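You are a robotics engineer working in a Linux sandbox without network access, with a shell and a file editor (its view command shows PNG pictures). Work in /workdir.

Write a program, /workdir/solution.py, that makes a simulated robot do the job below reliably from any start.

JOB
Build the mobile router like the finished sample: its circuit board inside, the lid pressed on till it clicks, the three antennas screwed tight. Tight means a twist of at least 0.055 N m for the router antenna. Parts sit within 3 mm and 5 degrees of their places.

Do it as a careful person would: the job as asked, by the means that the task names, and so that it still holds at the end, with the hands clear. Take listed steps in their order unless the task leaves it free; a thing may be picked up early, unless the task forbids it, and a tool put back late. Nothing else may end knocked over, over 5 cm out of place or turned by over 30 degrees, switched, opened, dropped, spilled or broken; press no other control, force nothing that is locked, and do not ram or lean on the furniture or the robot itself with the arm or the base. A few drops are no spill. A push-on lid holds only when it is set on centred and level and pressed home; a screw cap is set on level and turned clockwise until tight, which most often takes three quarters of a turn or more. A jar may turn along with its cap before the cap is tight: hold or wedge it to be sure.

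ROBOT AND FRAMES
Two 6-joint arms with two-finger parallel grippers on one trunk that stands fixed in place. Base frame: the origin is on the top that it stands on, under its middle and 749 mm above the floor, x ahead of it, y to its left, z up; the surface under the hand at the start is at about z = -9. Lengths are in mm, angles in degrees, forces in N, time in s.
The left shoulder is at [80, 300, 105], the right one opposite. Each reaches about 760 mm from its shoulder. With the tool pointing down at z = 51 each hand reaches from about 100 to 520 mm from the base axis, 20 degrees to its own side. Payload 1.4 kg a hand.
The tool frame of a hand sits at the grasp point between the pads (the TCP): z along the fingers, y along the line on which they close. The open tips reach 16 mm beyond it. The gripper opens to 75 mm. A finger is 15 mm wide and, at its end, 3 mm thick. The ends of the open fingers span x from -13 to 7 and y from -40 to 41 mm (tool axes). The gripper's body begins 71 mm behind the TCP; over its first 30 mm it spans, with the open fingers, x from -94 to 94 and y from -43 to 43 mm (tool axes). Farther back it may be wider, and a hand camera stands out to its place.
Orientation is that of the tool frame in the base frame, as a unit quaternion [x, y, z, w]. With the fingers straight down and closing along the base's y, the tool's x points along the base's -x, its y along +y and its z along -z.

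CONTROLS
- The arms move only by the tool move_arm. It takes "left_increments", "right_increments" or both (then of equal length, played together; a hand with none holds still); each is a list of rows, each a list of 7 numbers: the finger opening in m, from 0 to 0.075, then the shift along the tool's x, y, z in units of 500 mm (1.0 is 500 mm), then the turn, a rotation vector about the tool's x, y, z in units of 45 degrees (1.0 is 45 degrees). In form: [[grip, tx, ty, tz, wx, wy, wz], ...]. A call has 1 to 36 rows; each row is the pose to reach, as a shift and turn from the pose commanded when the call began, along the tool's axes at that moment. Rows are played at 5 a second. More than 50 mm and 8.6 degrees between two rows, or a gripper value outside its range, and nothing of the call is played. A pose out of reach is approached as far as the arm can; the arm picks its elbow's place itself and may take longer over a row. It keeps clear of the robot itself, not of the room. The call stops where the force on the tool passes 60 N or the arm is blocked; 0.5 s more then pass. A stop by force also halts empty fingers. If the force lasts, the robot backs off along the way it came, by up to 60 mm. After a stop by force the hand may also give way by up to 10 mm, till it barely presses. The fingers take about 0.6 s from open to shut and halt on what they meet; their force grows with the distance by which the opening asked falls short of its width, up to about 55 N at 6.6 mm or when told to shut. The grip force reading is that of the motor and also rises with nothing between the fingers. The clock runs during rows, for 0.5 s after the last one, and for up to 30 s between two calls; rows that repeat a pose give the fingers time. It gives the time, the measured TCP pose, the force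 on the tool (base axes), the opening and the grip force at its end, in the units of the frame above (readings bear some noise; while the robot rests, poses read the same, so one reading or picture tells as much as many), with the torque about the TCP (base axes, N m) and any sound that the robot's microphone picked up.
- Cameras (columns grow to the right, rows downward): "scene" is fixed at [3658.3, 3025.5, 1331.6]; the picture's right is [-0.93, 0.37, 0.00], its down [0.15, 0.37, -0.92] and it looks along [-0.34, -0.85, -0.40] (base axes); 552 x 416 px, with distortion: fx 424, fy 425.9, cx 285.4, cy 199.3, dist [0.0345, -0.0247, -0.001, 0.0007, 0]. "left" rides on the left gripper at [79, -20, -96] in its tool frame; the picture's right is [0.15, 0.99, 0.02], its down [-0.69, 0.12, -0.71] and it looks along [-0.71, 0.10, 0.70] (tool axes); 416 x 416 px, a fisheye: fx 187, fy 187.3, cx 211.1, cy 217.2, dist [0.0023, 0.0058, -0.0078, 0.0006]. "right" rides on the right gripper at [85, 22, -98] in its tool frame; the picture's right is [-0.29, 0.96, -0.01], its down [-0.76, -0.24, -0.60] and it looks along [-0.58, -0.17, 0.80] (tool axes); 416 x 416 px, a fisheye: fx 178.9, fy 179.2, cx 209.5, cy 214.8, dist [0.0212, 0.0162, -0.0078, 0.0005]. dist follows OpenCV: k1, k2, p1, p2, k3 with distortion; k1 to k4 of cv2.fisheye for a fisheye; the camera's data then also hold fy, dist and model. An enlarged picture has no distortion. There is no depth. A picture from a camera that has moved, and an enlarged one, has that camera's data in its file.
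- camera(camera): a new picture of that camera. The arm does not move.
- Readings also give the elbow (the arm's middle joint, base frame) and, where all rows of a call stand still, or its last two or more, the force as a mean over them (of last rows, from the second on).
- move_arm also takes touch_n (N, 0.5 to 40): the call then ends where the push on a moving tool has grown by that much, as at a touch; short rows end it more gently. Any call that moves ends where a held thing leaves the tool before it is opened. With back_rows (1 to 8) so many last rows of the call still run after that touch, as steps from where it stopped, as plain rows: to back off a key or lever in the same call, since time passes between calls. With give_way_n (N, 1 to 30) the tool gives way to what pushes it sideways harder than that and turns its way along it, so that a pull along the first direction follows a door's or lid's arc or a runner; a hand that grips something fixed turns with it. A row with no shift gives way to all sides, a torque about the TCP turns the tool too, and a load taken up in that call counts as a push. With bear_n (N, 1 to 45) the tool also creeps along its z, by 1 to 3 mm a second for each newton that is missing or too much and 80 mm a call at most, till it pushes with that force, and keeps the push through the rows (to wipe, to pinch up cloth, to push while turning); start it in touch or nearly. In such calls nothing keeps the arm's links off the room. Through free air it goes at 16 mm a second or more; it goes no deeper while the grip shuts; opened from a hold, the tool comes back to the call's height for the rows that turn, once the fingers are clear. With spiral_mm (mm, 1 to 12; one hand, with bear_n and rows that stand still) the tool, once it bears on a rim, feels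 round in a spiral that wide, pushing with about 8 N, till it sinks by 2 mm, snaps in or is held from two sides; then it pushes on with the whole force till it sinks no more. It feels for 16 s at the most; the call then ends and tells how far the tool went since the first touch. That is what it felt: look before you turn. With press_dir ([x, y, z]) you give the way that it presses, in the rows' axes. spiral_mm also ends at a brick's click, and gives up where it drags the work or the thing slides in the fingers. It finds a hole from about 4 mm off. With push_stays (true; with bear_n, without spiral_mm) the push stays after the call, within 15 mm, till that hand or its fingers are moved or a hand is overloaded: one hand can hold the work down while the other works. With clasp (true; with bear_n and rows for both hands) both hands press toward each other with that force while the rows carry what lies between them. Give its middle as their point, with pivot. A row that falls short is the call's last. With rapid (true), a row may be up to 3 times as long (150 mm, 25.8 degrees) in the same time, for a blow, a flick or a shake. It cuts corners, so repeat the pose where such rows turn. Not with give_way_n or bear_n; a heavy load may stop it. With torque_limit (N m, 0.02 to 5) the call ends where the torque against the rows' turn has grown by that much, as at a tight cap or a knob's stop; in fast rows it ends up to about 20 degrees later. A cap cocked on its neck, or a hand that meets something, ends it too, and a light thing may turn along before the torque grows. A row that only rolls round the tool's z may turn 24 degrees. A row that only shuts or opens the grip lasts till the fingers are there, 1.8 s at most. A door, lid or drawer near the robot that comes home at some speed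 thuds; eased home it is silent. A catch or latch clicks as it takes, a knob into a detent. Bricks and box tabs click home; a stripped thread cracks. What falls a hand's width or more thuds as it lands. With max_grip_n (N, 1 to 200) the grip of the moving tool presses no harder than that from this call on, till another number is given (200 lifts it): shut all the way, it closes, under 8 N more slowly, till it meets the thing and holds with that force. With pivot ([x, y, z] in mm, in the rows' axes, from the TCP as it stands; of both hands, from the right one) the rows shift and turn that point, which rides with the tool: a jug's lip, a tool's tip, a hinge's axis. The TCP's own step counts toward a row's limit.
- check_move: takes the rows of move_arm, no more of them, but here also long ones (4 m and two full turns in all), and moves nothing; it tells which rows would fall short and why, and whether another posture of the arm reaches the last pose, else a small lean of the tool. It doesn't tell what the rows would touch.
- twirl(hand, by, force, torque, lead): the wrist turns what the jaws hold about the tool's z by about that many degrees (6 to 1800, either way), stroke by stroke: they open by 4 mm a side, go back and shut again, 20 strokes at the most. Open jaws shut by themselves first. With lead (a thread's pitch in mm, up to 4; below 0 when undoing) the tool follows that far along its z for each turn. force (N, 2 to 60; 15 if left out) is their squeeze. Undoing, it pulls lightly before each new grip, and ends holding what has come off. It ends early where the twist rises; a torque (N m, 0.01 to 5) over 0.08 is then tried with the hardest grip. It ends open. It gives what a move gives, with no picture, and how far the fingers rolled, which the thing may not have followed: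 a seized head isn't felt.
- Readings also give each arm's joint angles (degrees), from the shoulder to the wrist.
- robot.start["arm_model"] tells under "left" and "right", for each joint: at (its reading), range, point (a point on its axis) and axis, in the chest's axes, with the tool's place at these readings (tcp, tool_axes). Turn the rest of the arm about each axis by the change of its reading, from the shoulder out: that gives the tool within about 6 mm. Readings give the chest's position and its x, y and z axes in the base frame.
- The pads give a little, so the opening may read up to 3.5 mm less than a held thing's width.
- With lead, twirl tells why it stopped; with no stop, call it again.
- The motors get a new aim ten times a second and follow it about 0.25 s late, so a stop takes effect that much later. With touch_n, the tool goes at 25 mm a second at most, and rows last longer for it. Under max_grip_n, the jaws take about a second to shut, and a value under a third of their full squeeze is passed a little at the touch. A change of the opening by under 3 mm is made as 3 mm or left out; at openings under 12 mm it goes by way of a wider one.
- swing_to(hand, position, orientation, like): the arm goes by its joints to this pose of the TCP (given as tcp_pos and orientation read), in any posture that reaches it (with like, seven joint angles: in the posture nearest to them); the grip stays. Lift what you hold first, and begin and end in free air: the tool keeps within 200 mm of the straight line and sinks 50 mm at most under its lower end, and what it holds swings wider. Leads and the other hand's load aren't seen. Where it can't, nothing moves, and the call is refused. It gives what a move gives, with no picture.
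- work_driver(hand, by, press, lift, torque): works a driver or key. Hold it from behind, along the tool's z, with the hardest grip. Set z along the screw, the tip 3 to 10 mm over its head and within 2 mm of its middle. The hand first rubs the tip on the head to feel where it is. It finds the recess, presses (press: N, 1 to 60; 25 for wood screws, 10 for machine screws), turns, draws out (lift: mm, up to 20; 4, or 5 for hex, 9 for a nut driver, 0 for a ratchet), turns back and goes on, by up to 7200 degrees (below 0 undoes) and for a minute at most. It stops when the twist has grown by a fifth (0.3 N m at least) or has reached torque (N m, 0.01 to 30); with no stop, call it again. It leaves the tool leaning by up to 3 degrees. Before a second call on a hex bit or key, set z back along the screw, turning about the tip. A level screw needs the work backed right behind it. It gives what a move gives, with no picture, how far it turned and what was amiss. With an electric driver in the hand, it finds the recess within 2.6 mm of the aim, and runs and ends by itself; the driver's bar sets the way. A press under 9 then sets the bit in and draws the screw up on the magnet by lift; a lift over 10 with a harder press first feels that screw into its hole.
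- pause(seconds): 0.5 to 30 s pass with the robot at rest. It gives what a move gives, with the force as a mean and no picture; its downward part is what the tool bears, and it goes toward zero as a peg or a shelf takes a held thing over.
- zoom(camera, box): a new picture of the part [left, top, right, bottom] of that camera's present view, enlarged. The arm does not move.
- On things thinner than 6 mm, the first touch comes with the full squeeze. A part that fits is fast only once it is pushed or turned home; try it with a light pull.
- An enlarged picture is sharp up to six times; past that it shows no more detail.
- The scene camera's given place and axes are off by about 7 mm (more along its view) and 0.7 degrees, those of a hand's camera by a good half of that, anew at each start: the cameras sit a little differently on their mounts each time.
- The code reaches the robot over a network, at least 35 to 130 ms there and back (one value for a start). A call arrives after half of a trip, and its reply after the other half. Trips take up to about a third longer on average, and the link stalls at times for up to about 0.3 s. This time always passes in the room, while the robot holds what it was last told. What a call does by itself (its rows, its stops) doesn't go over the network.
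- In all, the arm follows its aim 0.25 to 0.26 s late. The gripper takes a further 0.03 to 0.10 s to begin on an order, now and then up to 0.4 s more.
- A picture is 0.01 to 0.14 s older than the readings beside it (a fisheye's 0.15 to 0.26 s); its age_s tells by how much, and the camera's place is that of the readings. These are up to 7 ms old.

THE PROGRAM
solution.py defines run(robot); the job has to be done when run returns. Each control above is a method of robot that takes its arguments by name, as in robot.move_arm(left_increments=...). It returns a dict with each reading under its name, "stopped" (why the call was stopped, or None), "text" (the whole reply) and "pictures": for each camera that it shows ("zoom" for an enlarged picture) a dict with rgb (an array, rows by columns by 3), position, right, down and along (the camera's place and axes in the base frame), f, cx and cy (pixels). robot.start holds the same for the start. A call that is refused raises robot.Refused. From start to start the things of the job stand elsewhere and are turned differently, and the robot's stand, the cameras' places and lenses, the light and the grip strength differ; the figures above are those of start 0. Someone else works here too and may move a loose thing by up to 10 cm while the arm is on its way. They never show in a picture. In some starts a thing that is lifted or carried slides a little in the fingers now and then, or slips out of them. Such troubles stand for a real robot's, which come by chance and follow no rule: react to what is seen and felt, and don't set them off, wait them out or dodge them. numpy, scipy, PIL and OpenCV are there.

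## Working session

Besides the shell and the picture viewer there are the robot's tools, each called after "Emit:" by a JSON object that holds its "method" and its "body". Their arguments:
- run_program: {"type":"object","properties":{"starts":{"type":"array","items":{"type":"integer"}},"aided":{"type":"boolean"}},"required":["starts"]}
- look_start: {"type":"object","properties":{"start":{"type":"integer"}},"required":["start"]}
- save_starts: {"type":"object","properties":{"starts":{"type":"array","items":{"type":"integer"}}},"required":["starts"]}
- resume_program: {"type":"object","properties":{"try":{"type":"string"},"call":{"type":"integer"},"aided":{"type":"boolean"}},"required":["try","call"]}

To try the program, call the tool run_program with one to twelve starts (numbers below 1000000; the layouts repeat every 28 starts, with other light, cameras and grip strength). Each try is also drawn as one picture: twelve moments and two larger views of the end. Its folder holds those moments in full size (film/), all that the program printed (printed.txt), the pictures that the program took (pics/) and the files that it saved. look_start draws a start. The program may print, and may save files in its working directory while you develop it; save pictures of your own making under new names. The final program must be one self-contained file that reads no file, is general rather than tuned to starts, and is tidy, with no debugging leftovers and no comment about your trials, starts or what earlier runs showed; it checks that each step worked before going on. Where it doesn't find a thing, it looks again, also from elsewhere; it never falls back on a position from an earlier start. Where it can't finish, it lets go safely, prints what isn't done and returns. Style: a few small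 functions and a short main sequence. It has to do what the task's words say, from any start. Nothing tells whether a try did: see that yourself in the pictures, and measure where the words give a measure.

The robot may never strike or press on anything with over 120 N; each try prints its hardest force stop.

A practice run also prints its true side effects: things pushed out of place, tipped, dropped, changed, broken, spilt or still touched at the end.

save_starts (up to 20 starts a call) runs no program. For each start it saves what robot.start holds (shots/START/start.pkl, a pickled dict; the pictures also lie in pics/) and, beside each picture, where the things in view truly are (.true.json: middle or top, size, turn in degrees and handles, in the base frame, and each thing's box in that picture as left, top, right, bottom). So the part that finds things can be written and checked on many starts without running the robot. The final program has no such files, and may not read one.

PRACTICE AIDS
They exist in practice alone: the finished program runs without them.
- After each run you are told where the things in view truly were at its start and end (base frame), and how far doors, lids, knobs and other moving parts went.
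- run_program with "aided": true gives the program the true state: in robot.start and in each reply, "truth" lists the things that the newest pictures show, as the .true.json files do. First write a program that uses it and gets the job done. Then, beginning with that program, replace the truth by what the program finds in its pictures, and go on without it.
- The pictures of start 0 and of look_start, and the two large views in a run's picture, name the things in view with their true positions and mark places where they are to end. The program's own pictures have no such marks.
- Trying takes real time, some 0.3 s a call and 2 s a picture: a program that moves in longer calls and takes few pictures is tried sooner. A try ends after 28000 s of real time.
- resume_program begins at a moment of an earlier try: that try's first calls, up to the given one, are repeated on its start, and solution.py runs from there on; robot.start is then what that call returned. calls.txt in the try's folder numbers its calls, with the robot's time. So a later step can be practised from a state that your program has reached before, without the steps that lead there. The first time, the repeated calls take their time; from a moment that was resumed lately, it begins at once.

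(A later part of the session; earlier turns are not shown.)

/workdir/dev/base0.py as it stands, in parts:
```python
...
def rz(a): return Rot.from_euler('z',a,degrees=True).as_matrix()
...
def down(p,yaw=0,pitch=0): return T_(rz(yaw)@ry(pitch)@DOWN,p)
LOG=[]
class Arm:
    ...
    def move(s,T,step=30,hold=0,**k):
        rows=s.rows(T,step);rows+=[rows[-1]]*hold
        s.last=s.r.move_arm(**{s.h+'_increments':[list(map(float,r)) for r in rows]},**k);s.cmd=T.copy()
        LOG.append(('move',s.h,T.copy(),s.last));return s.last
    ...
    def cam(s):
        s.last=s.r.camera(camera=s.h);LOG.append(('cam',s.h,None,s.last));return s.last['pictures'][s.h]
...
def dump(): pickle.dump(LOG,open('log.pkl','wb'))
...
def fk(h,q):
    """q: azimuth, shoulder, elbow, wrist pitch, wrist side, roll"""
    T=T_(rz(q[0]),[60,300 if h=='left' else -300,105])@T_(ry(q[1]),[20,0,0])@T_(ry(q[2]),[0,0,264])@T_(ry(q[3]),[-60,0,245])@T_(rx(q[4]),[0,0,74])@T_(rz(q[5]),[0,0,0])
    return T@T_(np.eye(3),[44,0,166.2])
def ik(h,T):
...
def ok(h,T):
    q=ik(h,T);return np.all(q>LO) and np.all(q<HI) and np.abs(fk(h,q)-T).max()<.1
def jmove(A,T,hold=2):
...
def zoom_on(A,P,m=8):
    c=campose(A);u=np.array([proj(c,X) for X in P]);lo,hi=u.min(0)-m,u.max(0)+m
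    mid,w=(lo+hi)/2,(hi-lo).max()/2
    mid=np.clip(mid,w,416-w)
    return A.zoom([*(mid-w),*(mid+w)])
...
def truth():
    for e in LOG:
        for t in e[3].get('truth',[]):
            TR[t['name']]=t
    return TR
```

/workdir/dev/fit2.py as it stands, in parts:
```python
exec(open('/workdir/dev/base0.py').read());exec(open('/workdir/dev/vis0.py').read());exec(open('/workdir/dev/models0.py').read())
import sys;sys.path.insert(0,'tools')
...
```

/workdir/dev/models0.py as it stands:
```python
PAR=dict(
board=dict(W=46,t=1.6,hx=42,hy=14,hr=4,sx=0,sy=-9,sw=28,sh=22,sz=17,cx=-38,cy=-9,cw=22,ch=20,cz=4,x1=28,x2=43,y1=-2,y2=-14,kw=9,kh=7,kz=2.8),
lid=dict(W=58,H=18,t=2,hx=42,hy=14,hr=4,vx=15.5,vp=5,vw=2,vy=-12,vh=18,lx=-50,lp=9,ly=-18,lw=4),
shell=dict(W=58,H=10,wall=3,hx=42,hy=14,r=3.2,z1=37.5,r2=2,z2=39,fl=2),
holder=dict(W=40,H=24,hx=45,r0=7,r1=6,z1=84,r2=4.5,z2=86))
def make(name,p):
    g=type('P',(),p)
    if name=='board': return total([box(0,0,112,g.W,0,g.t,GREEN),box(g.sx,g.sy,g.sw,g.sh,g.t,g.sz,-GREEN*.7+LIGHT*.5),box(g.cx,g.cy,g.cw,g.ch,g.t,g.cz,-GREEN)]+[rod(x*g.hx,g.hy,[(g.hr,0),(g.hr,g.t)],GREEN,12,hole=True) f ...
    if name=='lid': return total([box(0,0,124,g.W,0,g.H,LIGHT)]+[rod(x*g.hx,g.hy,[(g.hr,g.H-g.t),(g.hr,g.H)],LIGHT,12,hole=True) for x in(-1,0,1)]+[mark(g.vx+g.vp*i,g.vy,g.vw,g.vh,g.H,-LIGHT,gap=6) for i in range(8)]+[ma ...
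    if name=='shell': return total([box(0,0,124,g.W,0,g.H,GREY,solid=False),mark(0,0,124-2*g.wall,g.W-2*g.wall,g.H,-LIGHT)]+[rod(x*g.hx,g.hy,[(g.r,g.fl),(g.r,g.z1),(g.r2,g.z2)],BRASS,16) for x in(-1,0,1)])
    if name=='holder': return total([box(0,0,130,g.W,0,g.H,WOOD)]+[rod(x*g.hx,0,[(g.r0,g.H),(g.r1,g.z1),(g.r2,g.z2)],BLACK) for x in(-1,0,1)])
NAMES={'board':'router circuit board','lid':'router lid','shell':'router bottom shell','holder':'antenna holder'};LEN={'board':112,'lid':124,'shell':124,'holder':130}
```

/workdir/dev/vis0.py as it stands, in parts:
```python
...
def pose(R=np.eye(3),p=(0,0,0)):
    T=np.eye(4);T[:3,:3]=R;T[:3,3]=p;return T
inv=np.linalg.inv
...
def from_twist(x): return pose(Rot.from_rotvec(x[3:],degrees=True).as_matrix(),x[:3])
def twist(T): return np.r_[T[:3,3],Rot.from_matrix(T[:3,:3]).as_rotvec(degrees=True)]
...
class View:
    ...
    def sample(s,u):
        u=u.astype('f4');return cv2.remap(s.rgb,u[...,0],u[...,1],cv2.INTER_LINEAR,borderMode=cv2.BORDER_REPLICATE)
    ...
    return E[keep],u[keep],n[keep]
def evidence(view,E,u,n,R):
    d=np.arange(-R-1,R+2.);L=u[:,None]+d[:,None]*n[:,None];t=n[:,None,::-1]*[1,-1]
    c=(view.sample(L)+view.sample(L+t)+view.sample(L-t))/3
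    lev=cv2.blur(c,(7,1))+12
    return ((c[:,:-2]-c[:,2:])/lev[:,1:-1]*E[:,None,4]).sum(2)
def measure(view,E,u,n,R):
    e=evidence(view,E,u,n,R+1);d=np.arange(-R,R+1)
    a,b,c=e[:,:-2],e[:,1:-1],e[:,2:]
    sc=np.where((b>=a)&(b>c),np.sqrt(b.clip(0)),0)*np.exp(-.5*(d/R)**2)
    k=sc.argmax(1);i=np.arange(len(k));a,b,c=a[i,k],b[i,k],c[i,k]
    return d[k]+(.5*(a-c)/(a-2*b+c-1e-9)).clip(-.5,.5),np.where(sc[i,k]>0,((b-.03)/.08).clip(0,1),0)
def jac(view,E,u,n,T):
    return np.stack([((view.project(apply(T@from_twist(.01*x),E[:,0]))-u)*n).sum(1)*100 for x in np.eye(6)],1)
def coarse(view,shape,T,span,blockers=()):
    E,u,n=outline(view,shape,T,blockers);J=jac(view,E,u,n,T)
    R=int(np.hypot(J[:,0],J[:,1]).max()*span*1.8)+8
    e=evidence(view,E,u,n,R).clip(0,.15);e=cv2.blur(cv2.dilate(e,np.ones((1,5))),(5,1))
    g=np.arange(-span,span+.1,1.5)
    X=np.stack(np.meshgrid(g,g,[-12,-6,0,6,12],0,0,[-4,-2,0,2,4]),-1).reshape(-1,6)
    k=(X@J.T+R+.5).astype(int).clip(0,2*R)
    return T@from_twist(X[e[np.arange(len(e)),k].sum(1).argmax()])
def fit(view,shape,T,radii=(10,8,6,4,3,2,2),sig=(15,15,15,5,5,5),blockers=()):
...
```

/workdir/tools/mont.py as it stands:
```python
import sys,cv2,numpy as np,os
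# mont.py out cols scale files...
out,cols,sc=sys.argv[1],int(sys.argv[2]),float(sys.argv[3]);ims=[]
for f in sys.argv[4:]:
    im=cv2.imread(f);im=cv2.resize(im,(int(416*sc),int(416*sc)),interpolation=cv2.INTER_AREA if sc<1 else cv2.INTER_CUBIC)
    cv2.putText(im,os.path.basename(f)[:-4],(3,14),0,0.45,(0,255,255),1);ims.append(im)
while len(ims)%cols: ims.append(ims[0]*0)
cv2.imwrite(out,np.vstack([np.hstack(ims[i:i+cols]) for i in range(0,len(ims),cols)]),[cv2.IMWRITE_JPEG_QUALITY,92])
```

View /workdir/v/t.png

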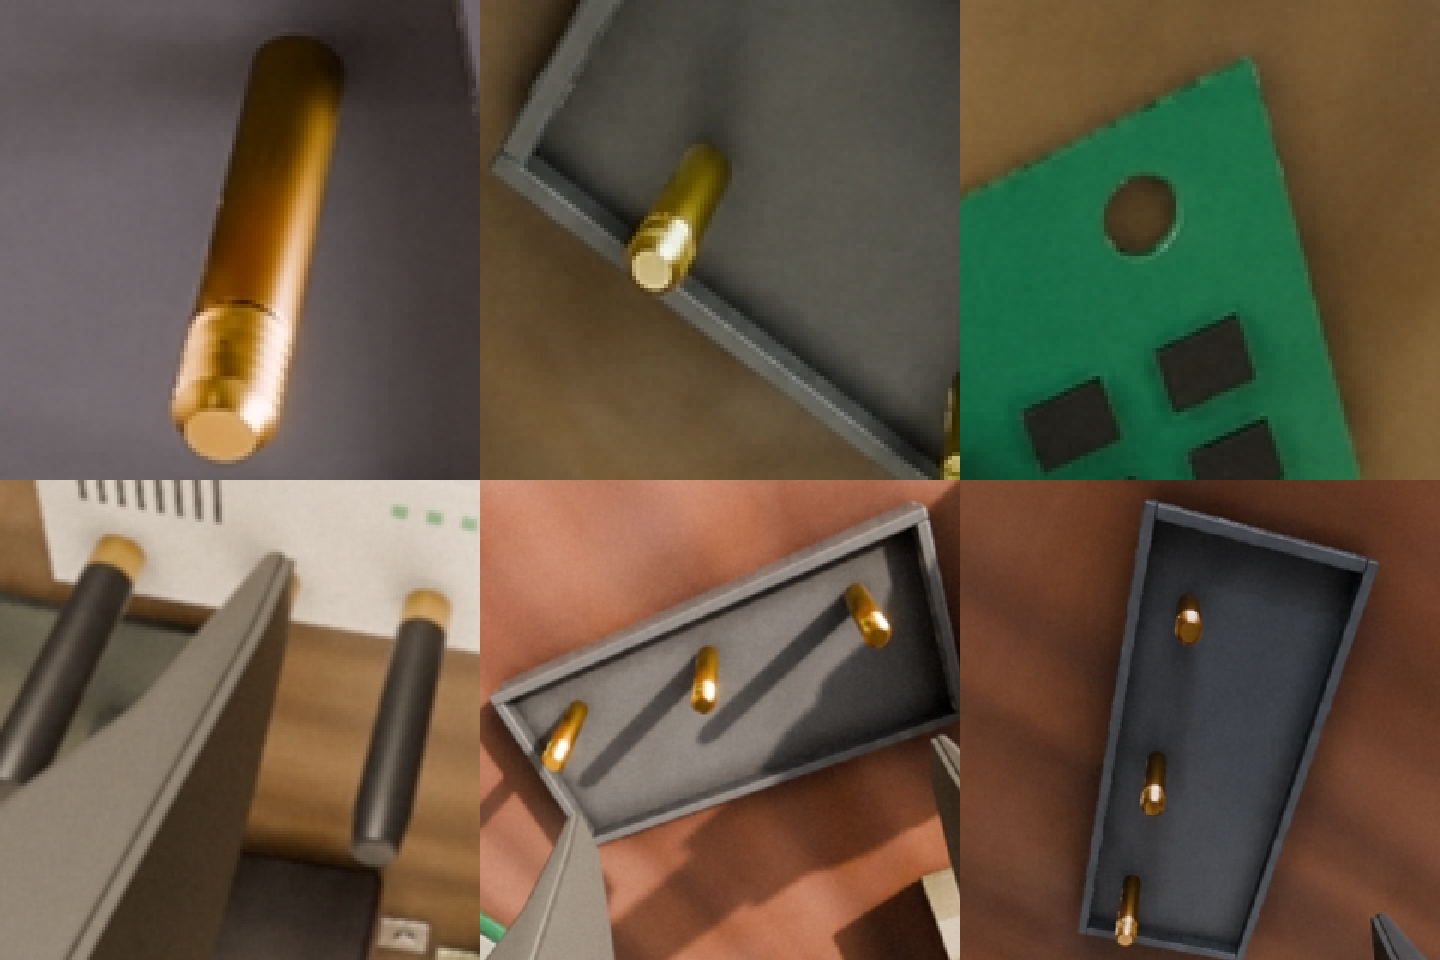

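```bash
cd /workdir; python3 - <<'E'
s=open('dev/vis0.py').read()
a=s.index('def evidence');b=s.index('def jac')
s=s[:a]+'''def evidence(view,E,u,n,R):
    d=np.arange(-R-2,R+3.);L=u[:,None]+d[:,None]*n[:,None];t=n[:,None,::-1]*[1,-1]
    c=(view.sample(L)+view.sample(L+t)+view.sample(L-t))/3
    l=np.log(c+12)
    return ((l[:,:-4]-l[:,4:])*E[:,None,4]).sum(2),np.linalg.norm(c[:,1:-3]-c[:,3:-1],axis=2)
def measure(view,E,u,n,R):
    e,g=evidence(view,E,u,n,R+1);d=np.arange(-R,R+1);e=e[:,1:-1]
    a,b,c=g[:,:-2],g[:,1:-1],g[:,2:]
    sc=np.where((b>=a)&(b>c),(e.clip(0)*b)**.33,0)*np.exp(-.5*(d/R)**2)
    k=sc.argmax(1);i=np.arange(len(k));a,b,c=a[i,k],b[i,k],c[i,k]
    return d[k]+(.5*(a-c)/(a-2*b+c-1e-9)).clip(-.5,.5),np.where(sc[i,k]>0,((e[i,k]-.04)/.1).clip(0,1),0)
'''+s[b:]
s=s.replace("e=evidence(view,E,u,n,R).clip(0,.15)","e=evidence(view,E,u,n,R)[0].clip(0,.25)")
open('dev/vis0.py','w').write(s)
s=open('dev/models0.py').read()
s=s.replace("sy=-9","sy=-8").replace("cx=-38,cy=-9","cx=-39,cy=-8").replace("cz=4,x1=28,x2=43,y1=-2,y2=-14","cz=5,x1=28.5,x2=43.5,y1=-2.5,y2=-14.5").replace("vx=15.5","vx=15")
s=s.replace("r0=7,r1=6,z1=84,r2=4.5,z2=86","r0=7,ra=7,za=68,r1=5.5,z1=85,r2=4.5,z2=86").replace("[(g.r0,g.H),(g.r1,g.z1)","[(g.r0,g.H),(g.ra,g.za),(g.r1,g.z1)")
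open('dev/models0.py','w').write(s)
E
sed -i 's/@W,24)/@W,33)/' dev/fit1.py; python3 dev/fit1.py runs/007_* >/dev/null; python3 dev/fit2.py
cat > dev/cal1.py <<'E'
exec(open('/workdir/dev/base0.py').read());exec(open('/workdir/dev/vis0.py').read())
np.set_printoptions(linewidth=200,suppress=True)
O=pickle.load(open('dev/fits2.pkl','rb'))
for o in O:
    h=o['h'];st=pickle.load(open(f"shots/{o['run'].split('start')[1]}/start.pkl",'rb'))
    X=inv(pose(Rot.from_quat(st[h+'_orientation']).as_matrix(),st[h+'_tcp_pos']))@View(st['pictures'][h]).T
    qr=ik(h,View(o['v']).T@inv(X));qt=ik(h,o['W']@inv(o['T'])@inv(X))
    print(o['run'][-2:],h[0],o['n'][:3],round(o['q'],2),qr.round(),(qt-qr).round(1),(ik(h,o['cmd'])-qr).round(1))
E
python3 dev/cal1.py | head -60
```

```text
board 20 0.92 W=45.71 t=2.28 hx=42.14 hy=14.03 hr=4.10 sx=0.13 sy=-8.04 sw=27.92 sh=21.93 sz=17.19 cx=-39.06 cy=-8.00 cw=21.60 ch=19.38 cz=5.62 x1=28.65 x2=43.70 y1=-2.50 y2=-14.54 kw=9.10 kh=7.03 kz=3.43
    0.984 W=45.7 t=3.0 hx=42.2 hy=13.8 hr=4.0 sx=0.1 sy=-8.3 sw=27.9 sh=22.0 sz=17.9 cx=-39.2 cy=-8.1 cw=21.7 ch=19.5 cz=5.9 x1=28.6 x2=43.7 y1=-2.7 y2=-14.7 kw=9.1 kh=7.0 kz=4.0
    1.063 W=45.7 t=1.4 hx=42.1 hy=14.1 hr=4.1 sx=0.2 sy=-8.0 sw=28.2 sh=21.9 sz=16.1 cx=-39.0 cy=-8.0 cw=21.6 ch=19.0 cz=5.2 x1=28.7 x2=43.7 y1=-2.5 y2=-14.6 kw=9.2 kh=7.0 kz=2.4
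    0.975 W=45.9 t=2.5 hx=42.2 hy=14.0 hr=4.1 sx=0.2 sy=-8.1 sw=27.9 sh=22.0 sz=17.3 cx=-39.1 cy=-7.9 cw=21.6 ch=19.4 cz=5.6 x1=28.7 x2=43.7 y1=-2.5 y2=-14.5 kw=9.1 kh=7.0 kz=3.7
    1.0 W=45.4 t=2.0 hx=42.1 hy=14.0 hr=4.0 sx=-0.0 sy=-8.1 sw=27.8 sh=21.8 sz=17.0 cx=-39.0 cy=-8.0 cw=21.6 ch=19.3 cz=5.5 x1=28.5 x2=43.6 y1=-2.7 y2=-14.6 kw=9.2 kh=7.2 kz=3.1
lid 20 0.99 W=57.97 H=18.02 t=2.00 hx=42.06 hy=13.95 hr=3.93 vx=14.99 vp=5.01 vw=1.89 vy=-12.06 vh=17.90 lx=-50.11 lp=9.01 ly=-18.06 lw=3.94
    0.984 W=58.0 H=18.3 t=2.0 hx=42.1 hy=14.0 hr=3.9 vx=15.0 vp=5.0 vw=1.9 vy=-12.1 vh=17.9 lx=-50.1 lp=9.0 ly=-18.1 lw=3.9
    1.063 W=57.9 H=17.9 t=2.0 hx=42.0 hy=14.0 hr=4.0 vx=15.0 vp=5.0 vw=1.8 vy=-12.0 vh=17.9 lx=-50.2 lp=9.0 ly=-18.1 lw=3.9
    0.975 W=58.0 H=17.8 t=2.0 hx=42.1 hy=13.9 hr=3.9 vx=14.9 vp=5.0 vw=1.9 vy=-12.0 vh=17.9 lx=-50.2 lp=9.0 ly=-18.0 lw=4.0
    1.0 W=58.1 H=17.9 t=2.0 hx=42.1 hy=13.9 hr=3.9 vx=15.0 vp=5.0 vw=1.9 vy=-12.0 vh=17.9 lx=-50.0 lp=9.0 ly=-18.0 lw=4.0
shell 18 0.82 W=58.02 H=9.94 wall=2.96 hx=41.98 hy=13.99 r=2.93 z1=35.86 r2=2.08 z2=37.51 fl=4.49
    0.984 W=58.0 H=10.5 wall=2.9 hx=42.0 hy=14.0 r=2.9 z1=36.0 r2=2.2 z2=37.9 fl=4.8
    1.063 W=58.1 H=9.3 wall=3.0 hx=42.0 hy=13.9 r=2.9 z1=35.4 r2=1.8 z2=37.0 fl=4.0
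    0.975 W=58.0 H=9.7 wall=3.1 hx=42.0 hy=13.8 r=3.1 z1=35.4 r2=2.0 z2=38.1 fl=4.4
    1.0 W=57.9 H=9.7 wall=3.0 hx=42.0 hy=14.2 r=2.9 z1=35.0 r2=2.1 z2=36.9 fl=4.0
holder 20 0.84 W=40.27 H=23.28 hx=44.97 r0=7.84 ra=6.46 za=74.73 r1=5.65 z1=83.74 r2=5.16 z2=84.70
    0.984 W=40.3 H=23.5 hx=45.0 r0=7.8 ra=6.4 za=75.5 r1=5.7 z1=83.8 r2=5.2 z2=84.8
    1.063 W=40.2 H=23.3 hx=45.0 r0=7.9 ra=6.4 za=75.7 r1=5.7 z1=83.9 r2=5.4 z2=84.6
    0.975 W=40.2 H=23.5 hx=45.0 r0=7.9 ra=6.4 za=75.4 r1=5.6 z1=83.8 r2=5.0 z2=84.6
    1.0 W=40.3 H=23.4 hx=45.0 r0=7.9 ra=6.5 za=75.5 r1=5.6 z1=83.8 r2=5.3 z2=84.5
11 r boa 0.88 [ 18.   6. 105.  71.   0.  93.] [ 0.3  0.5 -1.4  2.1  0.9  3.6] [-0.3  1.   0.5 -0.7  0.5  0.6]
11 r boa 0.97 [ 21.   8. 104.  65.   0.  49.] [-0.1  0.3 -1.   2.3  1.2  3.7] [ 0.4  0.7 -1.  -0.8  0.2 -0.5]
11 r boa 0.96 [27. 13. 97. 68.  4. 16.] [-0.4 -0.2 -0.3  1.5  1.2  3.3] [ 0.6  1.1 -1.1  0.6  0.7 -0.5]
11 r boa 0.83 [ 32.  13.  98.  68.  -1. -36.] [-0.9  0.1 -0.6  1.7  1.5  2.9] [ 0.3 -0.9  0.4  0.2 -0.7 -0.7]
11 r boa 0.88 [ 37.   8. 108.  65.   3. -78.] [-1.3  0.4 -1.   1.8  1.   2.6] [ 0.6 -0.9  0.5 -0.6  0.7 -0.5]
11 r lid 1.0 [ 60.   7. 107.  64.  -8.  85.] [ 0.4  0.  -0.2  1.9  2.   3.1] [-0.2  1.   0.5 -0.6 -0.4  0.8]
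11 r lid 0.99 [64. 19. 93. 71. -1. 45.] [ 0.1 -0.2  0.5  1.2  1.9  3.4] [ 0.4  1.  -1.1  0.8  0.6 -0.6]
11 r lid 0.93 [70. 17. 93. 70. -3.  0.] [-0.4 -0.4  1.   1.2  1.9  2.8] [ 0.6 -1.2  0.6 -0.5 -0.6 -0.5]
11 r lid 1.0 [ 80.  19.  89.  72.  -0. -28.] [-0.4 -0.7  1.5  0.6  1.9  2.9] [ 0.6  1.  -1.   0.4  0.7 -0.2]
11 r lid 1.0 [ 85.  19.  90.  77.   2. -69.] [-0.5 -0.3  1.1  0.5  1.9  2.9] [ 0.5 -0.   0.6  1.   0.8 -0.5]
11 r she 0.93 [41. 21. 84. 75. -2. 96.] [ 0.3  0.3 -0.2  1.3  1.6  3.1] [-0.5  1.1 -1.4 -0.4 -0.7  0.5]
11 r she 0.85 [47. 38. 57. 84.  9. 47.] [-0.1 -0.3  0.9  0.6  1.2  3.2] [ 0.4  1.  -0.7  0.2  0.6 -0.7]
11 r she 0.94 [46. 41. 53. 85. -1.  6.] [0.3 0.  0.4 1.1 1.9 3.1] [-0.4  1.3 -1.   0.4 -0.5 -0.6]
11 r she 0.95 [ 52.  34.  66.  81.  -1. -39.] [-0.3  0.   0.7  0.7  2.1  3. ] [ 0.3 -1.1  0.2 -0.4 -0.4 -0.6]
11 r she 0.97 [ 53.  32.  72.  78.  -4. -74.] [-0.3  0.2  0.5  0.8  2.3  3.1] [ 0.5 -1.2  0.3 -0.3 -0.5 -0.5]
11 l hol 0.89 [-56.  -8. 107.  80.  -3.  82.] [-0.9  0.1  0.8 -1.   0.3 -2.1] [-0.2 -0.2  0.5 -0.5 -0.5  0.7]
11 l hol 0.85 [-47.   1. 101.  78.   1.  42.] [-0.4  0.1  0.7 -1.1  0.1 -1.1] [ 0.6  0.9 -1.2 -0.6  0.8 -0.2]
11 l hol 0.9 [-40.   5.  97.  78.   1.  10.] [-0.1 -0.2  0.8 -1.1  0.1 -0.8] [ 0.3  0.9 -1.1  0.1 -0.2 -0.5]
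11 l hol 0.9 [-36.   2.  99.  78.   1. -28.] [ 0.2 -0.4  1.  -1.1  0.  -0.5] [ 0.4 -1.   0.9  0.5  0.3 -0.6]
11 l hol 0.93 [-30. -13. 114.  71.   2. -82.] [ 0.4 -1.1  1.4 -0.6  0.2 -0.2] [ 0.3 -0.6  1.1 -1.1  0.6 -0.9]
13 l boa 0.74 [-52.  22.  88.  75.   4.  94.] [-0.6 -4.4  4.6 -6.1  1.  -1. ] [-0.2  1.1 -1.1 -0.4  0.5  0.7]
13 l boa 0.85 [-54.  51.  44.  83.  -4.  54.] [-0.8 -5.9  8.7 -7.7  0.4 -1.1] [-0.3  1.7 -1.4  0.6 -0.9 -0.9]
13 l boa 0.86 [-49.  52.  38.  86.  -4.   4.] [-1.  -5.1  8.  -6.4  0.1 -0.8] [ 0.3  0.2  0.2 -0.1  0.1 -0.5]
13 l boa 0.99 [-43.  52.  45.  82.  -0. -36.] [-1.7 -5.9  9.2 -7.1 -1.2 -1.5] [ 0.2 -1.5  0.5 -0.6  0.7 -0.6]
13 l boa 0.99 [-43.  38.  66.  70.  -1. -78.] [-1.8 -4.   4.9 -4.3 -0.9 -1.9] [-0.  -1.5  0.8 -0.8 -0.7 -0.5]
13 r lid 0.97 [ 21. -12. 128.  65.   2.  86.] [ 1.2 -2.1  1.6 -1.2  1.6  1. ] [-0.3 -0.7  0.6 -0.7  0.8  0.8]
13 r lid 1.0 [ 25.  -3. 116.  67.   2.  40.] [ 0.9 -1.5  1.3 -1.4  2.1  1.3] [ 0.3  0.9 -1.1  0.7  0.6 -0.9]
13 r lid 1.0 [ 33.   0. 116.  65.   4.  10.] [ 1.3 -1.1  1.  -1.4  2.3  1.6] [ 0.5  0.8 -0.4 -0.7  0.7 -0.8]
13 r lid 0.99 [ 39.  -6. 121.  64.   3. -33.] [ 1.8 -0.9  0.8 -1.6  2.7  2.1] [ 0.5 -0.7  0.8 -0.7 -0.5 -0.6]
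13 r lid 0.98 [ 47.  -7. 123.  64.  -1. -67.] [ 2.6 -0.8  0.8 -2.   3.1  2.9] [ 0.4 -0.6  0.6 -0.2 -0.6 -0.6]
13 r she 0.77 [ 58.   0. 112.  65.   0.  87.] [ 2.2 -0.4  1.2 -1.9  2.3  2. ] [-0.5  0.8  0.8 -0.7  0.5  0.6]
13 r she 0.84 [ 59.   7. 106.  65.  -2.  42.] [ 1.8 -0.1  0.9 -1.8  3.1  2.1] [ 0.3  0.9 -1.  -0.7 -0.8 -0.7]
13 r she 0.83 [67. 15. 98. 73. -1.  7.] [ 1.9  0.6  0.2 -2.1  3.   2.6] [ 0.3  0.8 -0.9  0.5  0.4 -0.7]
13 r she 0.77 [ 73.  15.  96.  76.   3. -30.] [ 2.4  1.1 -0.1 -2.1  3.3  3.1] [ 0.4 -0.1 -0.8  0.5  0.6 -0.8]
13 r she 0.78 [ 79.   3. 109.  68.   1. -76.] [ 2.9  0.9  0.3 -2.5  3.6  3.3] [ 0.3 -1.1  0.7 -0.5 -0.7 -0.8]
13 l hol 0.53 [-73. -13. 116.  81.  -1.  86.] [ 3.1 -8.9  4.7  0.6 -0.4  2.8] [-0.4 -0.8  0.9 -0.5 -0.8  0.5]
13 l hol 0.78 [-68. -11. 113.  77.  -1.  39.] [-4.3 -0.9 -0.8 -1.6 -1.  -4. ] [ 0.3  0.5 -1.  -0.7  0.7 -0.8]
13 l hol 0.8 [-60. -10. 110.  79.  -1.   1.] [-4.2 -1.9 -0.1 -1.5 -0.8 -3.9] [ 0.7  0.2 -1.1  0.5 -0.3 -0.3]
13 l hol 0.81 [-50. -10. 109.  81.   1. -25.] [-3.9 -2.7  0.4 -1.6 -0.9 -3.6] [ 0.4 -0.7 -0.9  0.4  0.7 -0.3]
13 l hol 0.85 [-41. -16. 115.  78.   1. -62.] [-4.2 -3.6  0.5 -0.8 -0.8 -3.8] [ 0.6 -0.6  0.7 -0.6 -0.  -0.4]
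16 r boa 0.87 [ -7.  12. 103.  64.  -2.  86.] [-0.2  1.6 -2.4  0.6 -0.6  0.1] [-0.1  0.5  1.2 -1.3 -0.7  0.8]
16 r boa 0.95 [ -5.  13. 103.  60.  -2.  43.] [ 0.2 -1.6  1.7 -2.5 -0.5  1. ] [ 0.3  0.9 -1.  -0.8 -0.5 -0.8]
16 r boa 0.96 [ 1. 20. 90. 68. -2.  3.] [ 0.2 -2.6  3.3 -3.2 -0.9  0.8] [ 0.6  1.3 -1.3  0.9  0.2 -0.5]
16 r boa 0.94 [  7.  24.  84.  73.   1. -27.] [ 0.1 -3.2  4.4 -3.7 -1.1  0.7] [ 0.2  1.1 -1.1  0.7  0.5 -0.5]
16 r boa 0.94 [ 12.  13.  99.  69.   1. -73.] [-0.5 -3.5  4.  -2.9 -1.2  0.1] [ 0.6 -0.9  0.3 -0.4 -0.2 -0.5]
16 r lid 1.0 [36. 25. 86. 65. -0. 97.] [ 0.9 -1.2  1.6 -3.2  0.   0.4] [-0.2  1.2 -1.  -1.  -0.6  0.5]
16 r lid 1.0 [38. 40. 58. 83.  2. 57.] [ 1.  -1.7  3.  -3.9 -0.3  1.1] [ 0.5  1.6 -1.5  0.9  0.5 -0.6]
16 r lid 1.0 [42. 41. 55. 82.  2. 13.] [ 1.3 -3.   5.3 -4.8  0.   1.4] [ 0.4  1.3 -0.9 -0.4 -0.5 -0.5]
16 r lid 1.0 [ 42.  45.  50.  82.  -5. -31.] [ 1.2 -4.5  7.9 -6.1  0.1  1.2] [ 0.4  1.8 -1.8  0.7 -0.5 -0.5]
16 r lid 0.99 [ 50.  40.  61.  82.  -0. -76.] [ 0.8 -3.9  6.8 -5.4 -0.3  1. ] [ 0.2 -1.7  0.9  0.3  0.5 -0.8]
16 r she 0.53 [ 43.  -8. 121.  70.   0.  90.] [ 3.2 -3.9  0.7 -1.7  0.5  2.7] [-0.5 -0.8  0.7 -0.8  0.2  0.6]
16 r she 0.45 [ 46.   5. 110.  71.  -0.  52.] [ 2.6 -0.8 -0.4 -1.4 -0.3  3. ] [ 0.3  0.7 -0.9  0.6 -0.6 -0.7]
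16 r she 0.56 [ 58.   1. 110.  70.   5.   9.] [ 4.3 -3.6  2.4 -2.   0.9  4.5] [ 0.4 -0.9  0.3 -0.7  0.5 -0.8]
16 r she 0.38 [ 59.  -4. 113.  68.  -1. -23.] [ 3.8 -3.6  3.  -2.9  1.1  3.7] [ 0.2 -0.6  0.7 -0.6 -0.6 -0.6]
16 r she 0.74 [ 67.  -2. 112.  72.   2. -70.] [ 2.3 -2.1  2.8 -2.9 -0.3  2.5] [ 0.4  0.9 -1.2  0.9  0.6 -0.7]
16 l hol 0.82 [-67. -20. 115.  82.   1.  95.] [ 2.2  1.   1.9  1.9 -0.1  3.3] [-0.5 -0.8  1.1 -0.7 -0.7  0.6]
16 l hol 0.48 [-69. -10. 111.  79.   0.  42.] [ 4.3 10.7 -7.3  1.   0.3  5.5] [-0.4  0.7 -1.  -0.6 -0.5 -0.7]
16 l hol 0.93 [-61.  -5. 105.  80.  -4.   2.] [2.2 1.9 0.7 1.2 0.2 3.7] [ 0.4  0.6 -1.   0.5 -0.6 -0.5]
16 l hol 0.92 [-49.  -8. 109.  77.  -3. -28.] [ 2.5  2.7 -0.   1.2  0.2  4. ] [ 0.4 -0.8  0.8 -0.6  0.6 -0.5]
16 l hol 0.89 [-45. -16. 111.  82.  -0. -75.] [3.1 2.7 0.3 1.  0.  4.6] [ 0.1 -0.7  0.7  0.5  0.4 -0.4]Exception ignored on flushing sys.stdout:
BrokenPipeError: [Errno 32] Broken pipe
```

```bash
cd /workdir; cat > dev/e5.py <<'E'
def run(robot):
    L,R=Arm(robot,'left'),Arm(robot,'right');LOG.append(('start',None,None,robot.start))
    rng=np.random.default_rng(int(robot.start['pictures']['left']['f']*10))
    t0=time.time()
    try:
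        sg={'left':-1,'right':1}
        high=lambda A,az,roll=0: fk(A.h,[az,-8,90,85,0,roll])
        for A in (L,R):
            T=A.cmd.copy();q=ik(A.h,T);jmove(A,high(A,q[0]))
        for A in (L,R):
            for az,roll in ((0,0),(40,0),(70,30)):
                jmove(A,high(A,az*sg[A.h],-roll*sg[A.h]));A.cam()
            jmove(A,fk(A.h,[-30*sg[A.h],-8,105,85,0,0]))
            for g in (0,20,75):
                A.grip=g;A.move(A.cmd,hold=4)
                zoom_on(A,[(A.pose()@[0,y,z,1])[:3] for y in (-g/2-8,g/2+8) for z in(-25,20)])
        n='router lid'
        c=np.array(truth()[n]['centre'])
        for A in (L,R):
            az=np.degrees(np.arctan2(c[1]+300*sg[A.h],c[0]-60))
            if np.hypot(c[1]+300*sg[A.h],c[0]-60)>400: continue
            jmove(A,high(A,az))
            def shot():
                t=truth()[n];c=np.array(t['centre']);sz=np.array(t['size'])/2
                zoom_on(A,[c+rz(t['yaw'])@(sz*[a,b,d]) for a in(-1,1) for b in(-1,1) for d in (-1,1)],12)
            for roll in (-100,-55,-10,35,85,50,-40,0):
                t=truth()[n];c=np.array(t['centre'])
                for k in range(200):
                    p=c+rz(az+roll)@[rng.uniform(-10,20),rng.uniform(-10,10),0];p[2]=t['foot_top_z'][1]+rng.uniform(50,70)
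                    T=down(p,az+roll+rng.uniform(-8,8));T[:3,:3]=Rot.from_rotvec([*rng.normal(0,3+k/20,2),0],degrees=True).as_matrix()@T[:3,:3]
                    if ok(A.h,T) and np.hypot(*(T@[90,0,-95,1])[:2])>90: break
                else: continue
                jmove(A,T,4);shot()
            q0=ik(A.h,A.cmd)
            for i in range(14):
                jmove(A,fk(A.h,q0+rng.choice([-1,1],6)*np.array([1.2,1.9,1.7,1.5,1.5,1.5])),4);shot()
            jmove(A,high(A,az));jmove(A,high(A,0))
    finally: dump();print('real',time.time()-t0)
E
cat dev/base0.py dev/e5.py > solution.py
```

```text
(no output)
```

Emit:
{"method": "run_program", "body": {"starts": [11,15,20,9,24,27], "aided": true}}

```text
start 11: the program ran to its end; ended at 154 s after 124 calls; force stops 0; side effects: none; picture: runs/008_start11/film.png
truly, at the start (base frame, mm): router bottom shell middle [319.0, -8.0, 18.0], turned -168.0 degrees; router circuit board middle [323.0, -164.0, 7.0], turned -100.0 degrees; router lid middle [148.0, -3.0, 8.0], turned 84.0 degrees; router antenna middle [275.0, 180.0, 43.0], turned 36.0 degrees; antenna holder middle [245.0, 147.0, 11.0], turned -133.0 degrees
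truly, at the end (base frame, mm): router bottom shell middle [319.0, -8.0, 18.0], turned -168.0 degrees; router circuit board middle [323.0, -164.0, 7.0], turned -100.0 degrees; router lid middle [148.0, -3.0, 8.0], turned 84.0 degrees; router antenna middle [275.0, 180.0, 43.0], turned 36.0 degrees; router antenna middle [245.0, 147.0, 43.0], turned -30.0 degrees; router antenna middle [215.0, 115.0, 43.0], turned -106.0 degrees; antenna holder middle [245.0, 147.0, 11.0], turned -133.0 degrees
real 110.4618775844574

start 15: the program ran to its end; ended at 163 s after 124 calls; force stops 0; side effects: none; picture: runs/008_start15/film.png
truly, at the start (base frame, mm): router bottom shell middle [346.0, -31.0, 14.0], turned -1.0 degrees; router circuit board middle [312.0, -209.0, 3.0], turned 25.0 degrees; router lid middle [138.0, -29.0, 4.0], turned 72.0 degrees; router antenna middle [309.0, 173.0, 40.0], turned -70.0 degrees; router antenna middle [272.0, 145.0, 40.0], turned -67.0 degrees; router antenna middle [236.0, 117.0, 40.0], turned 111.0 degrees; antenna holder middle [272.0, 145.0, 7.0], turned -142.0 degrees
truly, at the end (base frame, mm): router bottom shell middle [346.0, -31.0, 14.0], turned -1.0 degrees; router circuit board middle [312.0, -209.0, 3.0], turned 25.0 degrees; router lid middle [138.0, -29.0, 4.0], turned 72.0 degrees; router antenna middle [309.0, 173.0, 40.0], turned -70.0 degrees; router antenna middle [272.0, 145.0, 40.0], turned -67.0 degrees; router antenna middle [236.0, 117.0, 40.0], turned 111.0 degrees; antenna holder middle [272.0, 145.0, 7.0], turned -142.0 degrees
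real 115.91850018501282

start 20: the program ran to its end; ended at 145 s after 125 calls; force stops 0; side effects: none; picture: runs/008_start20/film.png
truly, at the start (base frame, mm): router bottom shell middle [287.0, -5.0, 16.0], turned 161.0 degrees; router circuit board middle [299.0, -169.0, 5.0], turned -61.0 degrees; router lid middle [114.0, -15.0, 6.0], turned -116.0 degrees; router antenna middle [232.0, 175.0, 41.0], turned 52.0 degrees; router antenna middle [234.0, 131.0, 41.0], turned -122.0 degrees; router antenna middle [236.0, 87.0, 41.0], turned -157.0 degrees; antenna holder middle [234.0, 131.0, 9.0], turned -88.0 degrees
truly, at the end (base frame, mm): router bottom shell middle [287.0, -5.0, 16.0], turned 161.0 degrees; router circuit board middle [299.0, -169.0, 5.0], turned -61.0 degrees; router lid middle [114.0, -15.0, 6.0], turned -116.0 degrees; router antenna middle [232.0, 175.0, 41.0], turned 52.0 degrees; router antenna middle [234.0, 131.0, 41.0], turned -122.0 degrees; router antenna middle [236.0, 87.0, 41.0], turned -157.0 degrees; antenna holder middle [234.0, 131.0, 9.0], turned -88.0 degrees
!! None ["left hand out of reach, approached as far as the arm can: row 4 (row 4: the arm would meet the robot's body; short by 6.0 mm and 10.0 degrees)"]
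!! None ["left hand out of reach, approached as far as the arm can: row 1 (row 1: the arm would meet the robot's body; short by 3.0 mm and 7.0 degrees)"]
!! None ["left hand out of reach, approached as far as the arm can: row 1 (row 1: the arm would meet the robot's body; short by 3.0 mm and 7.0 degrees)"]
!! None ["left hand out of reach, approached as far as the arm can: row 1 (row 1: the arm would meet the robot's body; short by 5.0 mm and 7.0 degrees)"]
!! None ["left hand out of reach, approached as far as the arm can: row 1 (row 1: the arm would meet the robot's body; short by 5.0 mm and 7.0 degrees)"]
!! None ["left hand out of reach, approached as far as the arm can: row 1 (row 1: the arm would meet the robot's body; short by 5.0 mm and 7.0 degrees)"]
!! None ["left hand out of reach, approached as far as the arm can: row 1 (row 1: the arm would meet the robot's body; short by 3.0 mm and 7.0 degrees)"]
!! None ["left hand out of reach, approached as far as the arm can: row 1 (row 1: the arm would meet the robot's body; short by 23.0 mm and 7.0 degrees)"]
!! None ["left hand out of reach, approached as far as the arm can: row 1 (row 1: the arm would meet the robot's body; short by 10.0 mm and 2.0 degrees)"]
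!! None ["right hand out of reach, approached as far as the arm can: row 3 (row 3: the arm would meet the robot's body; short by 2.0 mm and 8.0 degrees)"]
!! None ["right hand out of reach, approached as far as the arm can: row 1 (row 1: the arm would meet the robot's body; short by 16.0 mm and 4.0 degrees)"]
real 105.14448761940002

start 9: the program ran to its end; ended at 153 s after 124 calls; force stops 0; side effects: none; picture: runs/008_start9/film.png
truly, at the start (base frame, mm): router bottom shell middle [299.0, -229.0, 10.0], turned 173.0 degrees; router lid middle [252.0, -50.0, 0.0], turned 86.0 degrees
truly, at the end (base frame, mm): router bottom shell middle [299.0, -229.0, 10.0], turned 173.0 degrees; router circuit board middle [79.0, -164.0, 0.0], turned -31.0 degrees; router lid middle [252.0, -50.0, 0.0], turned 86.0 degrees; router antenna middle [91.0, 44.0, 35.0], turned 45.0 degrees; router antenna middle [91.0, 1.0, 35.0], turned 49.0 degrees; router antenna middle [90.0, -43.0, 35.0], turned 46.0 degrees; antenna holder middle [91.0, 1.0, 3.0], turned -91.0 degrees
real 110.89149117469788

start 24: the program ran to its end; ended at 99 s after 77 calls; force stops 0; side effects: none; picture: runs/008_start24/film.png
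truly, at the start (base frame, mm): router bottom shell middle [147.0, -124.0, 20.0], turned -107.0 degrees; router circuit board middle [331.0, -334.0, 9.0], turned -31.0 degrees; router lid middle [279.0, -35.0, 9.0], turned 109.0 degrees; antenna holder middle [192.0, 129.0, 12.0], turned -117.0 degrees
truly, at the end (base frame, mm): router bottom shell middle [147.0, -124.0, 20.0], turned -107.0 degrees; router circuit board middle [331.0, -334.0, 9.0], turned -31.0 degrees; router lid middle [279.0, -35.0, 9.0], turned 109.0 degrees; router antenna middle [213.0, 170.0, 46.0], turned -156.0 degrees; router antenna middle [192.0, 129.0, 46.0], turned -34.0 degrees; router antenna middle [171.0, 87.0, 46.0], turned 55.0 degrees; antenna holder middle [192.0, 129.0, 12.0], turned -117.0 degrees
real 70.30675625801086

start 27: the program ran to its end; ended at 98 s after 77 calls; force stops 0; side effects: none; picture: runs/008_start27/film.png
truly, at the start (base frame, mm): router bottom shell middle [315.0, 13.0, 13.0], turned -71.0 degrees; router circuit board middle [384.0, -240.0, 2.0], turned 80.0 degrees; router lid middle [250.0, -127.0, 2.0], turned 34.0 degrees; antenna holder middle [109.0, 58.0, 5.0], turned -53.0 degrees
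truly, at the end (base frame, mm): router bottom shell middle [315.0, 13.0, 13.0], turned -71.0 degrees; router circuit board middle [384.0, -240.0, 2.0], turned 80.0 degrees; router lid middle [250.0, -127.0, 2.0], turned 34.0 degrees; router antenna middle [82.0, 94.0, 38.0], turned 124.0 degrees; router antenna middle [109.0, 58.0, 38.0], turned 87.0 degrees; router antenna middle [136.0, 22.0, 38.0], turned 107.0 degrees; antenna holder middle [109.0, 58.0, 5.0], turned -53.0 degrees
real 70.51805090904236
```

```bash
cd /workdir; cat > dev/cal2.py <<'E'
exec(open('/workdir/dev/base0.py').read());exec(open('/workdir/dev/vis0.py').read());exec(open('/workdir/dev/models0.py').read())
import glob,os
from scipy.optimize import least_squares
np.set_printoptions(linewidth=200,suppress=True)
M=make('lid',PAR['lid'])
if not os.path.exists('dev/cal2.pkl'):
  OUT={}
  for run in sorted(glob.glob('runs/008_*')):
    L=pickle.load(open(run+'/log.pkl','rb'));tr={};nz=0;st=L[0][3]
    for k,h,a,r in L:
        for t in r.get('truth',[]): tr[t['name']]=t
        if k=='move': last=r;cmd=a
        if k!='zoom': continue
        nz+=1
        if nz<=6: continue
        v=View(r['pictures']['zoom']);t=tr['router lid']
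        s=np.mean([tr[NAMES[m]]['size'][0]/LEN[m] for m in NAMES if NAMES[m] in tr])
        W=pose(rz(t['yaw'])*s,[*t['centre'][:2],t['foot_top_z'][0]])
        T=coarse(v,M,inv(v.T)@W,33);T,q,H=fit(v,M,T)
        X=inv(pose(Rot.from_quat(st[h+'_orientation']).as_matrix(),st[h+'_tcp_pos']))@View(st['pictures'][h]).T
        if q>.8: OUT.setdefault((run[-2:],h),[]).append(dict(T=T,H=H,W=W,X=X,q=ik(h,v.T@inv(X)),cmd=ik(h,cmd),s=s))
        else: print('bad',run,q)
  pickle.dump(OUT,open('dev/cal2.pkl','wb'))
OUT=pickle.load(open('dev/cal2.pkl','rb'))
def grav(h,q):
    def U(q):
        return (fk(h,q)@[-30,0,-120,1])[2]*1.2+(fk(h,[q[0],q[1],q[2],0,0,0])@[-44,0,-240.2,1])[2]*1.0+264*np.cos(np.radians(q[1]))*1.2
    return np.array([(U(q)-U(q+.01*e))/np.radians(.01) for e in np.eye(6)])*9.81e-3
for key,obs in OUT.items():
    h=key[1];print(key,len(obs))
    for o in obs: o['g']=grav(h,o['q']);o['Lc']=np.linalg.cholesky(inv(inv(o['H'])*.25+np.diag([.3,.3,.3,.1,.1,.1])**2)).T
    for use in ('he','he+g+b'):
        sig=np.r_[[2]*6,[4]*3,[.5]*3,[.5]*3,.01,.01,.4,np.array([.3,.3,.3,1,1,1]) if 'g' in use else [1e-4]*6,[.5 if 'b' in use else 1e-4]*6,.003]
        def err(x):
            x=x*sig;r=[]
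            for o in obs:
                b=((o['cmd']-o['q'])/[.45,1.2,1,.75,.65,.7]*1.5).clip(-1,1)
                W=o['W']@from_twist(x[12:18]);T=o['T'].copy();T[:3,3]*=1+x[30]
                r.append(twist(inv(W)@fk(h,o['q']+x[:6]+x[18:24]*o['g']+x[24:30]*b)@o['X']@from_twist(x[6:12])@T))
            return np.array(r)
        S=least_squares(lambda x:np.r_[np.concatenate([o['Lc']@e for o,e in zip(obs,err(x))]),x],np.zeros(31),max_nfev=6);x=S.x*sig;e=err(S.x)
        print('  ',use,'rms',e.std(0).round(2),'off',x[:6].round(1),'he',x[6:12].round(1))
    print('       g',x[18:24].round(2),'b',x[24:30].round(2))
E
python3 dev/cal2.py
```

```text
bad runs/008_start15 0.5843302744006679
bad runs/008_start15 0.38022635303625535
bad runs/008_start15 0.39754018413609477
bad runs/008_start15 0.5527981542236176
bad runs/008_start15 0.4950980392156863
bad runs/008_start15 0.5736040609137056
bad runs/008_start15 0.5011234866510523
bad runs/008_start15 0.5147058823529411
bad runs/008_start15 0.5714285714285714
bad runs/008_start15 0.49528301886792453
bad runs/008_start15 0.5779029990687514
('11', 'left') 22
   he rms [0.67 0.78 0.56 0.2  0.22 0.24] off [-0.2  0.6  2.3 -2.6 -0.2 -1.5] he [ 0.4  5.1 -5.2 -0.5  0.3  0.1]
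   he+g+b rms [0.24 0.35 0.54 0.17 0.17 0.09] off [-0.2 -0.9 -1.3 -1.1 -0.1 -1.4] he [ 0.7  1.   0.7 -0.4  0.4  0.2]
       g [-0.    0.14  0.48  0.15  0.89  0.17] b [-0.18 -0.03 -0.02 -0.12 -0.09 -0.07]
('11', 'right') 22
   he rms [0.59 0.88 0.57 0.15 0.19 0.23] off [-0.3  0.8  2.1 -1.1  1.6  4.6] he [ -1.1   4.9 -12.1  -0.2  -0.4   0.1]
   he+g+b rms [0.18 0.28 0.34 0.08 0.08 0.06] off [-0.  -1.   2.1  1.2  1.9  4.1] he [-0.8 -1.7 -1.9  0.1 -0.3  0.1]
       g [-0.    0.15 -0.33  1.35  1.46  0.08] b [-0.19 -0.12 -0.02 -0.1  -0.1  -0.05]
('15', 'left') 22
   he rms [0.43 0.77 0.51 0.21 0.17 0.2 ] off [-3.  -0.1  1.7 -4.  -3.5 -3.3] he [ 2.2  6.6 -5.3 -0.2  0.3 -0.1]
   he+g+b rms [0.22 0.4  0.43 0.1  0.13 0.07] off [-2.9  0.3  1.4 -3.1 -3.3 -2.7] he [ 2.3  3.4 -1.9 -0.1  0.3 -0.1]
       g [-0.   -0.04 -0.1   1.1   1.57  0.77] b [-0.16 -0.03 -0.01 -0.03 -0.06 -0.07]
('15', 'right') 11
   he rms [0.69 0.68 0.84 0.17 0.18 0.19] off [-2.6  0.8  2.1  1.4  0.7  1.1] he [ 1.6 -0.6 -7.3  0.2  0.   0. ]
   he+g+b rms [0.29 0.43 0.33 0.15 0.06 0.07] off [-2.5 -3.2  0.2  2.   0.7  1.4] he [ 1.6 -2.5 -4.3  0.2 -0.1  0. ]
       g [-0.    0.54  0.3   0.66  0.85  0.51] b [-0.12 -0.13 -0.08 -0.11 -0.05 -0.06]
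('20', 'left') 22
   he rms [0.8  0.83 0.27 0.11 0.1  0.2 ] off [-0.4  1.4  0.4 -0.5 -0.5 -2.5] he [ -3.3   4.3 -13.7   0.1   0.4   0.3]
   he+g+b rms [0.69 0.59 0.28 0.11 0.08 0.21] off [-0.2 -0.4 -0.1  0.1 -0.  -1.9] he [ -0.3   3.8 -10.4   0.6   0.6   0.4]
       g [-0.    0.12  0.17  1.44  0.52  0.19] b [-0.12 -0.01 -0.02 -0.01 -0.13  0.01]
('20', 'right') 22
   he rms [0.74 0.84 0.3  0.23 0.2  0.25] off [-1.8  0.3  1.4  0.4 -1.4  2.6] he [-0.4 -5.1 -2.8 -0.9  0.1  0.3]
   he+g+b rms [0.22 0.57 0.2  0.21 0.13 0.15] off [-1.7 -1.2 -0.8  0.8 -1.3  2.6] he [-0.6 -6.3  0.8 -0.6  0.1  0.3]
       g [ 0.    0.19  0.37  0.92  0.47 -0.01] b [-0.13 -0.05 -0.02 -0.08 -0.15 -0.14]
('24', 'right') 22
   he rms [0.92 0.76 0.76 0.24 0.15 0.18] off [-1.3  1.9  1.3  0.1  1.8 -0.8] he [ 5.3  6.  -9.7 -0.3 -0.1 -0.4]
   he+g+b rms [0.34 0.29 0.19 0.15 0.12 0.06] off [-1.2  4.4 -1.4  2.2  1.8 -0. ] he [ 4.6  0.5 -0.4 -0.2 -0.2 -0.3]
       g [ 0.   -0.25  0.07  0.62 -0.4  -0.03] b [-0.2  -0.1  -0.03 -0.09 -0.1  -0.06]
('27', 'right') 22
   he rms [0.5  0.91 0.35 0.17 0.16 0.21] off [-1.2  0.5  2.1 -1.8 -1.3  0.3] he [-3.9  3.7 -5.2 -0.6  0.1  0.3]
   he+g+b rms [0.19 0.26 0.25 0.13 0.07 0.05] off [-1.2  0.5  0.4  0.4 -1.2 -0.1] he [-2.8 -2.4  2.6 -0.4  0.2  0.3]
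       g [-0.   -0.02 -0.05  1.23  0.52  0.  ] b [-0.2  -0.08 -0.02 -0.08 -0.12 -0.05]
('t9', 'left') 22
   he rms [0.59 0.97 0.58 0.17 0.14 0.2 ] off [-1.   0.5  1.1 -2.1 -2.5  2.5] he [-2.4  3.5 -1.8  0.  -0.3  0.1]
   he+g+b rms [0.3  0.46 0.39 0.13 0.09 0.06] off [-1.1  1.8 -1.3 -1.2 -2.4  3.2] he [-2.7  0.8  1.4  0.1 -0.2  0.2]
       g [ 0.   -0.1   0.25  0.98  0.4   0.19] b [-0.19 -0.06 -0.02 -0.05 -0.1  -0.08]
('t9', 'right') 22
   he rms [0.54 0.79 0.64 0.22 0.21 0.24] off [ 1.9 -0.7  2.1 -4.   1.3  1.7] he [ 1.4  2.2 -5.4 -0.3  0.2  0.2]
   he+g+b rms [0.23 0.3  0.34 0.15 0.13 0.09] off [ 2.1 -3.8  2.7 -3.1  1.5  2.2] he [ 0.8 -1.4 -0.1 -0.1  0.2  0.4]
       g [ 0.    0.26 -0.11  0.64  1.65  0.12] b [-0.16 -0.03 -0.03 -0.08 -0.09 -0.08]
```

```bash
cd /workdir/runs; Z=($(ls 008_start15/pics/*zoom.png)); Y=($(ls 008_start9/pics/*zoom.png)); python3 /workdir/tools/mont.py /workdir/v/t.jpg 4 1 ${Z[0]} ${Z[1]} ${Z[2]} ${Z[45]} ${Y[3]} ${Y[4]} ${Y[5]} ${Z[40]}
```

```text
(no output)
```

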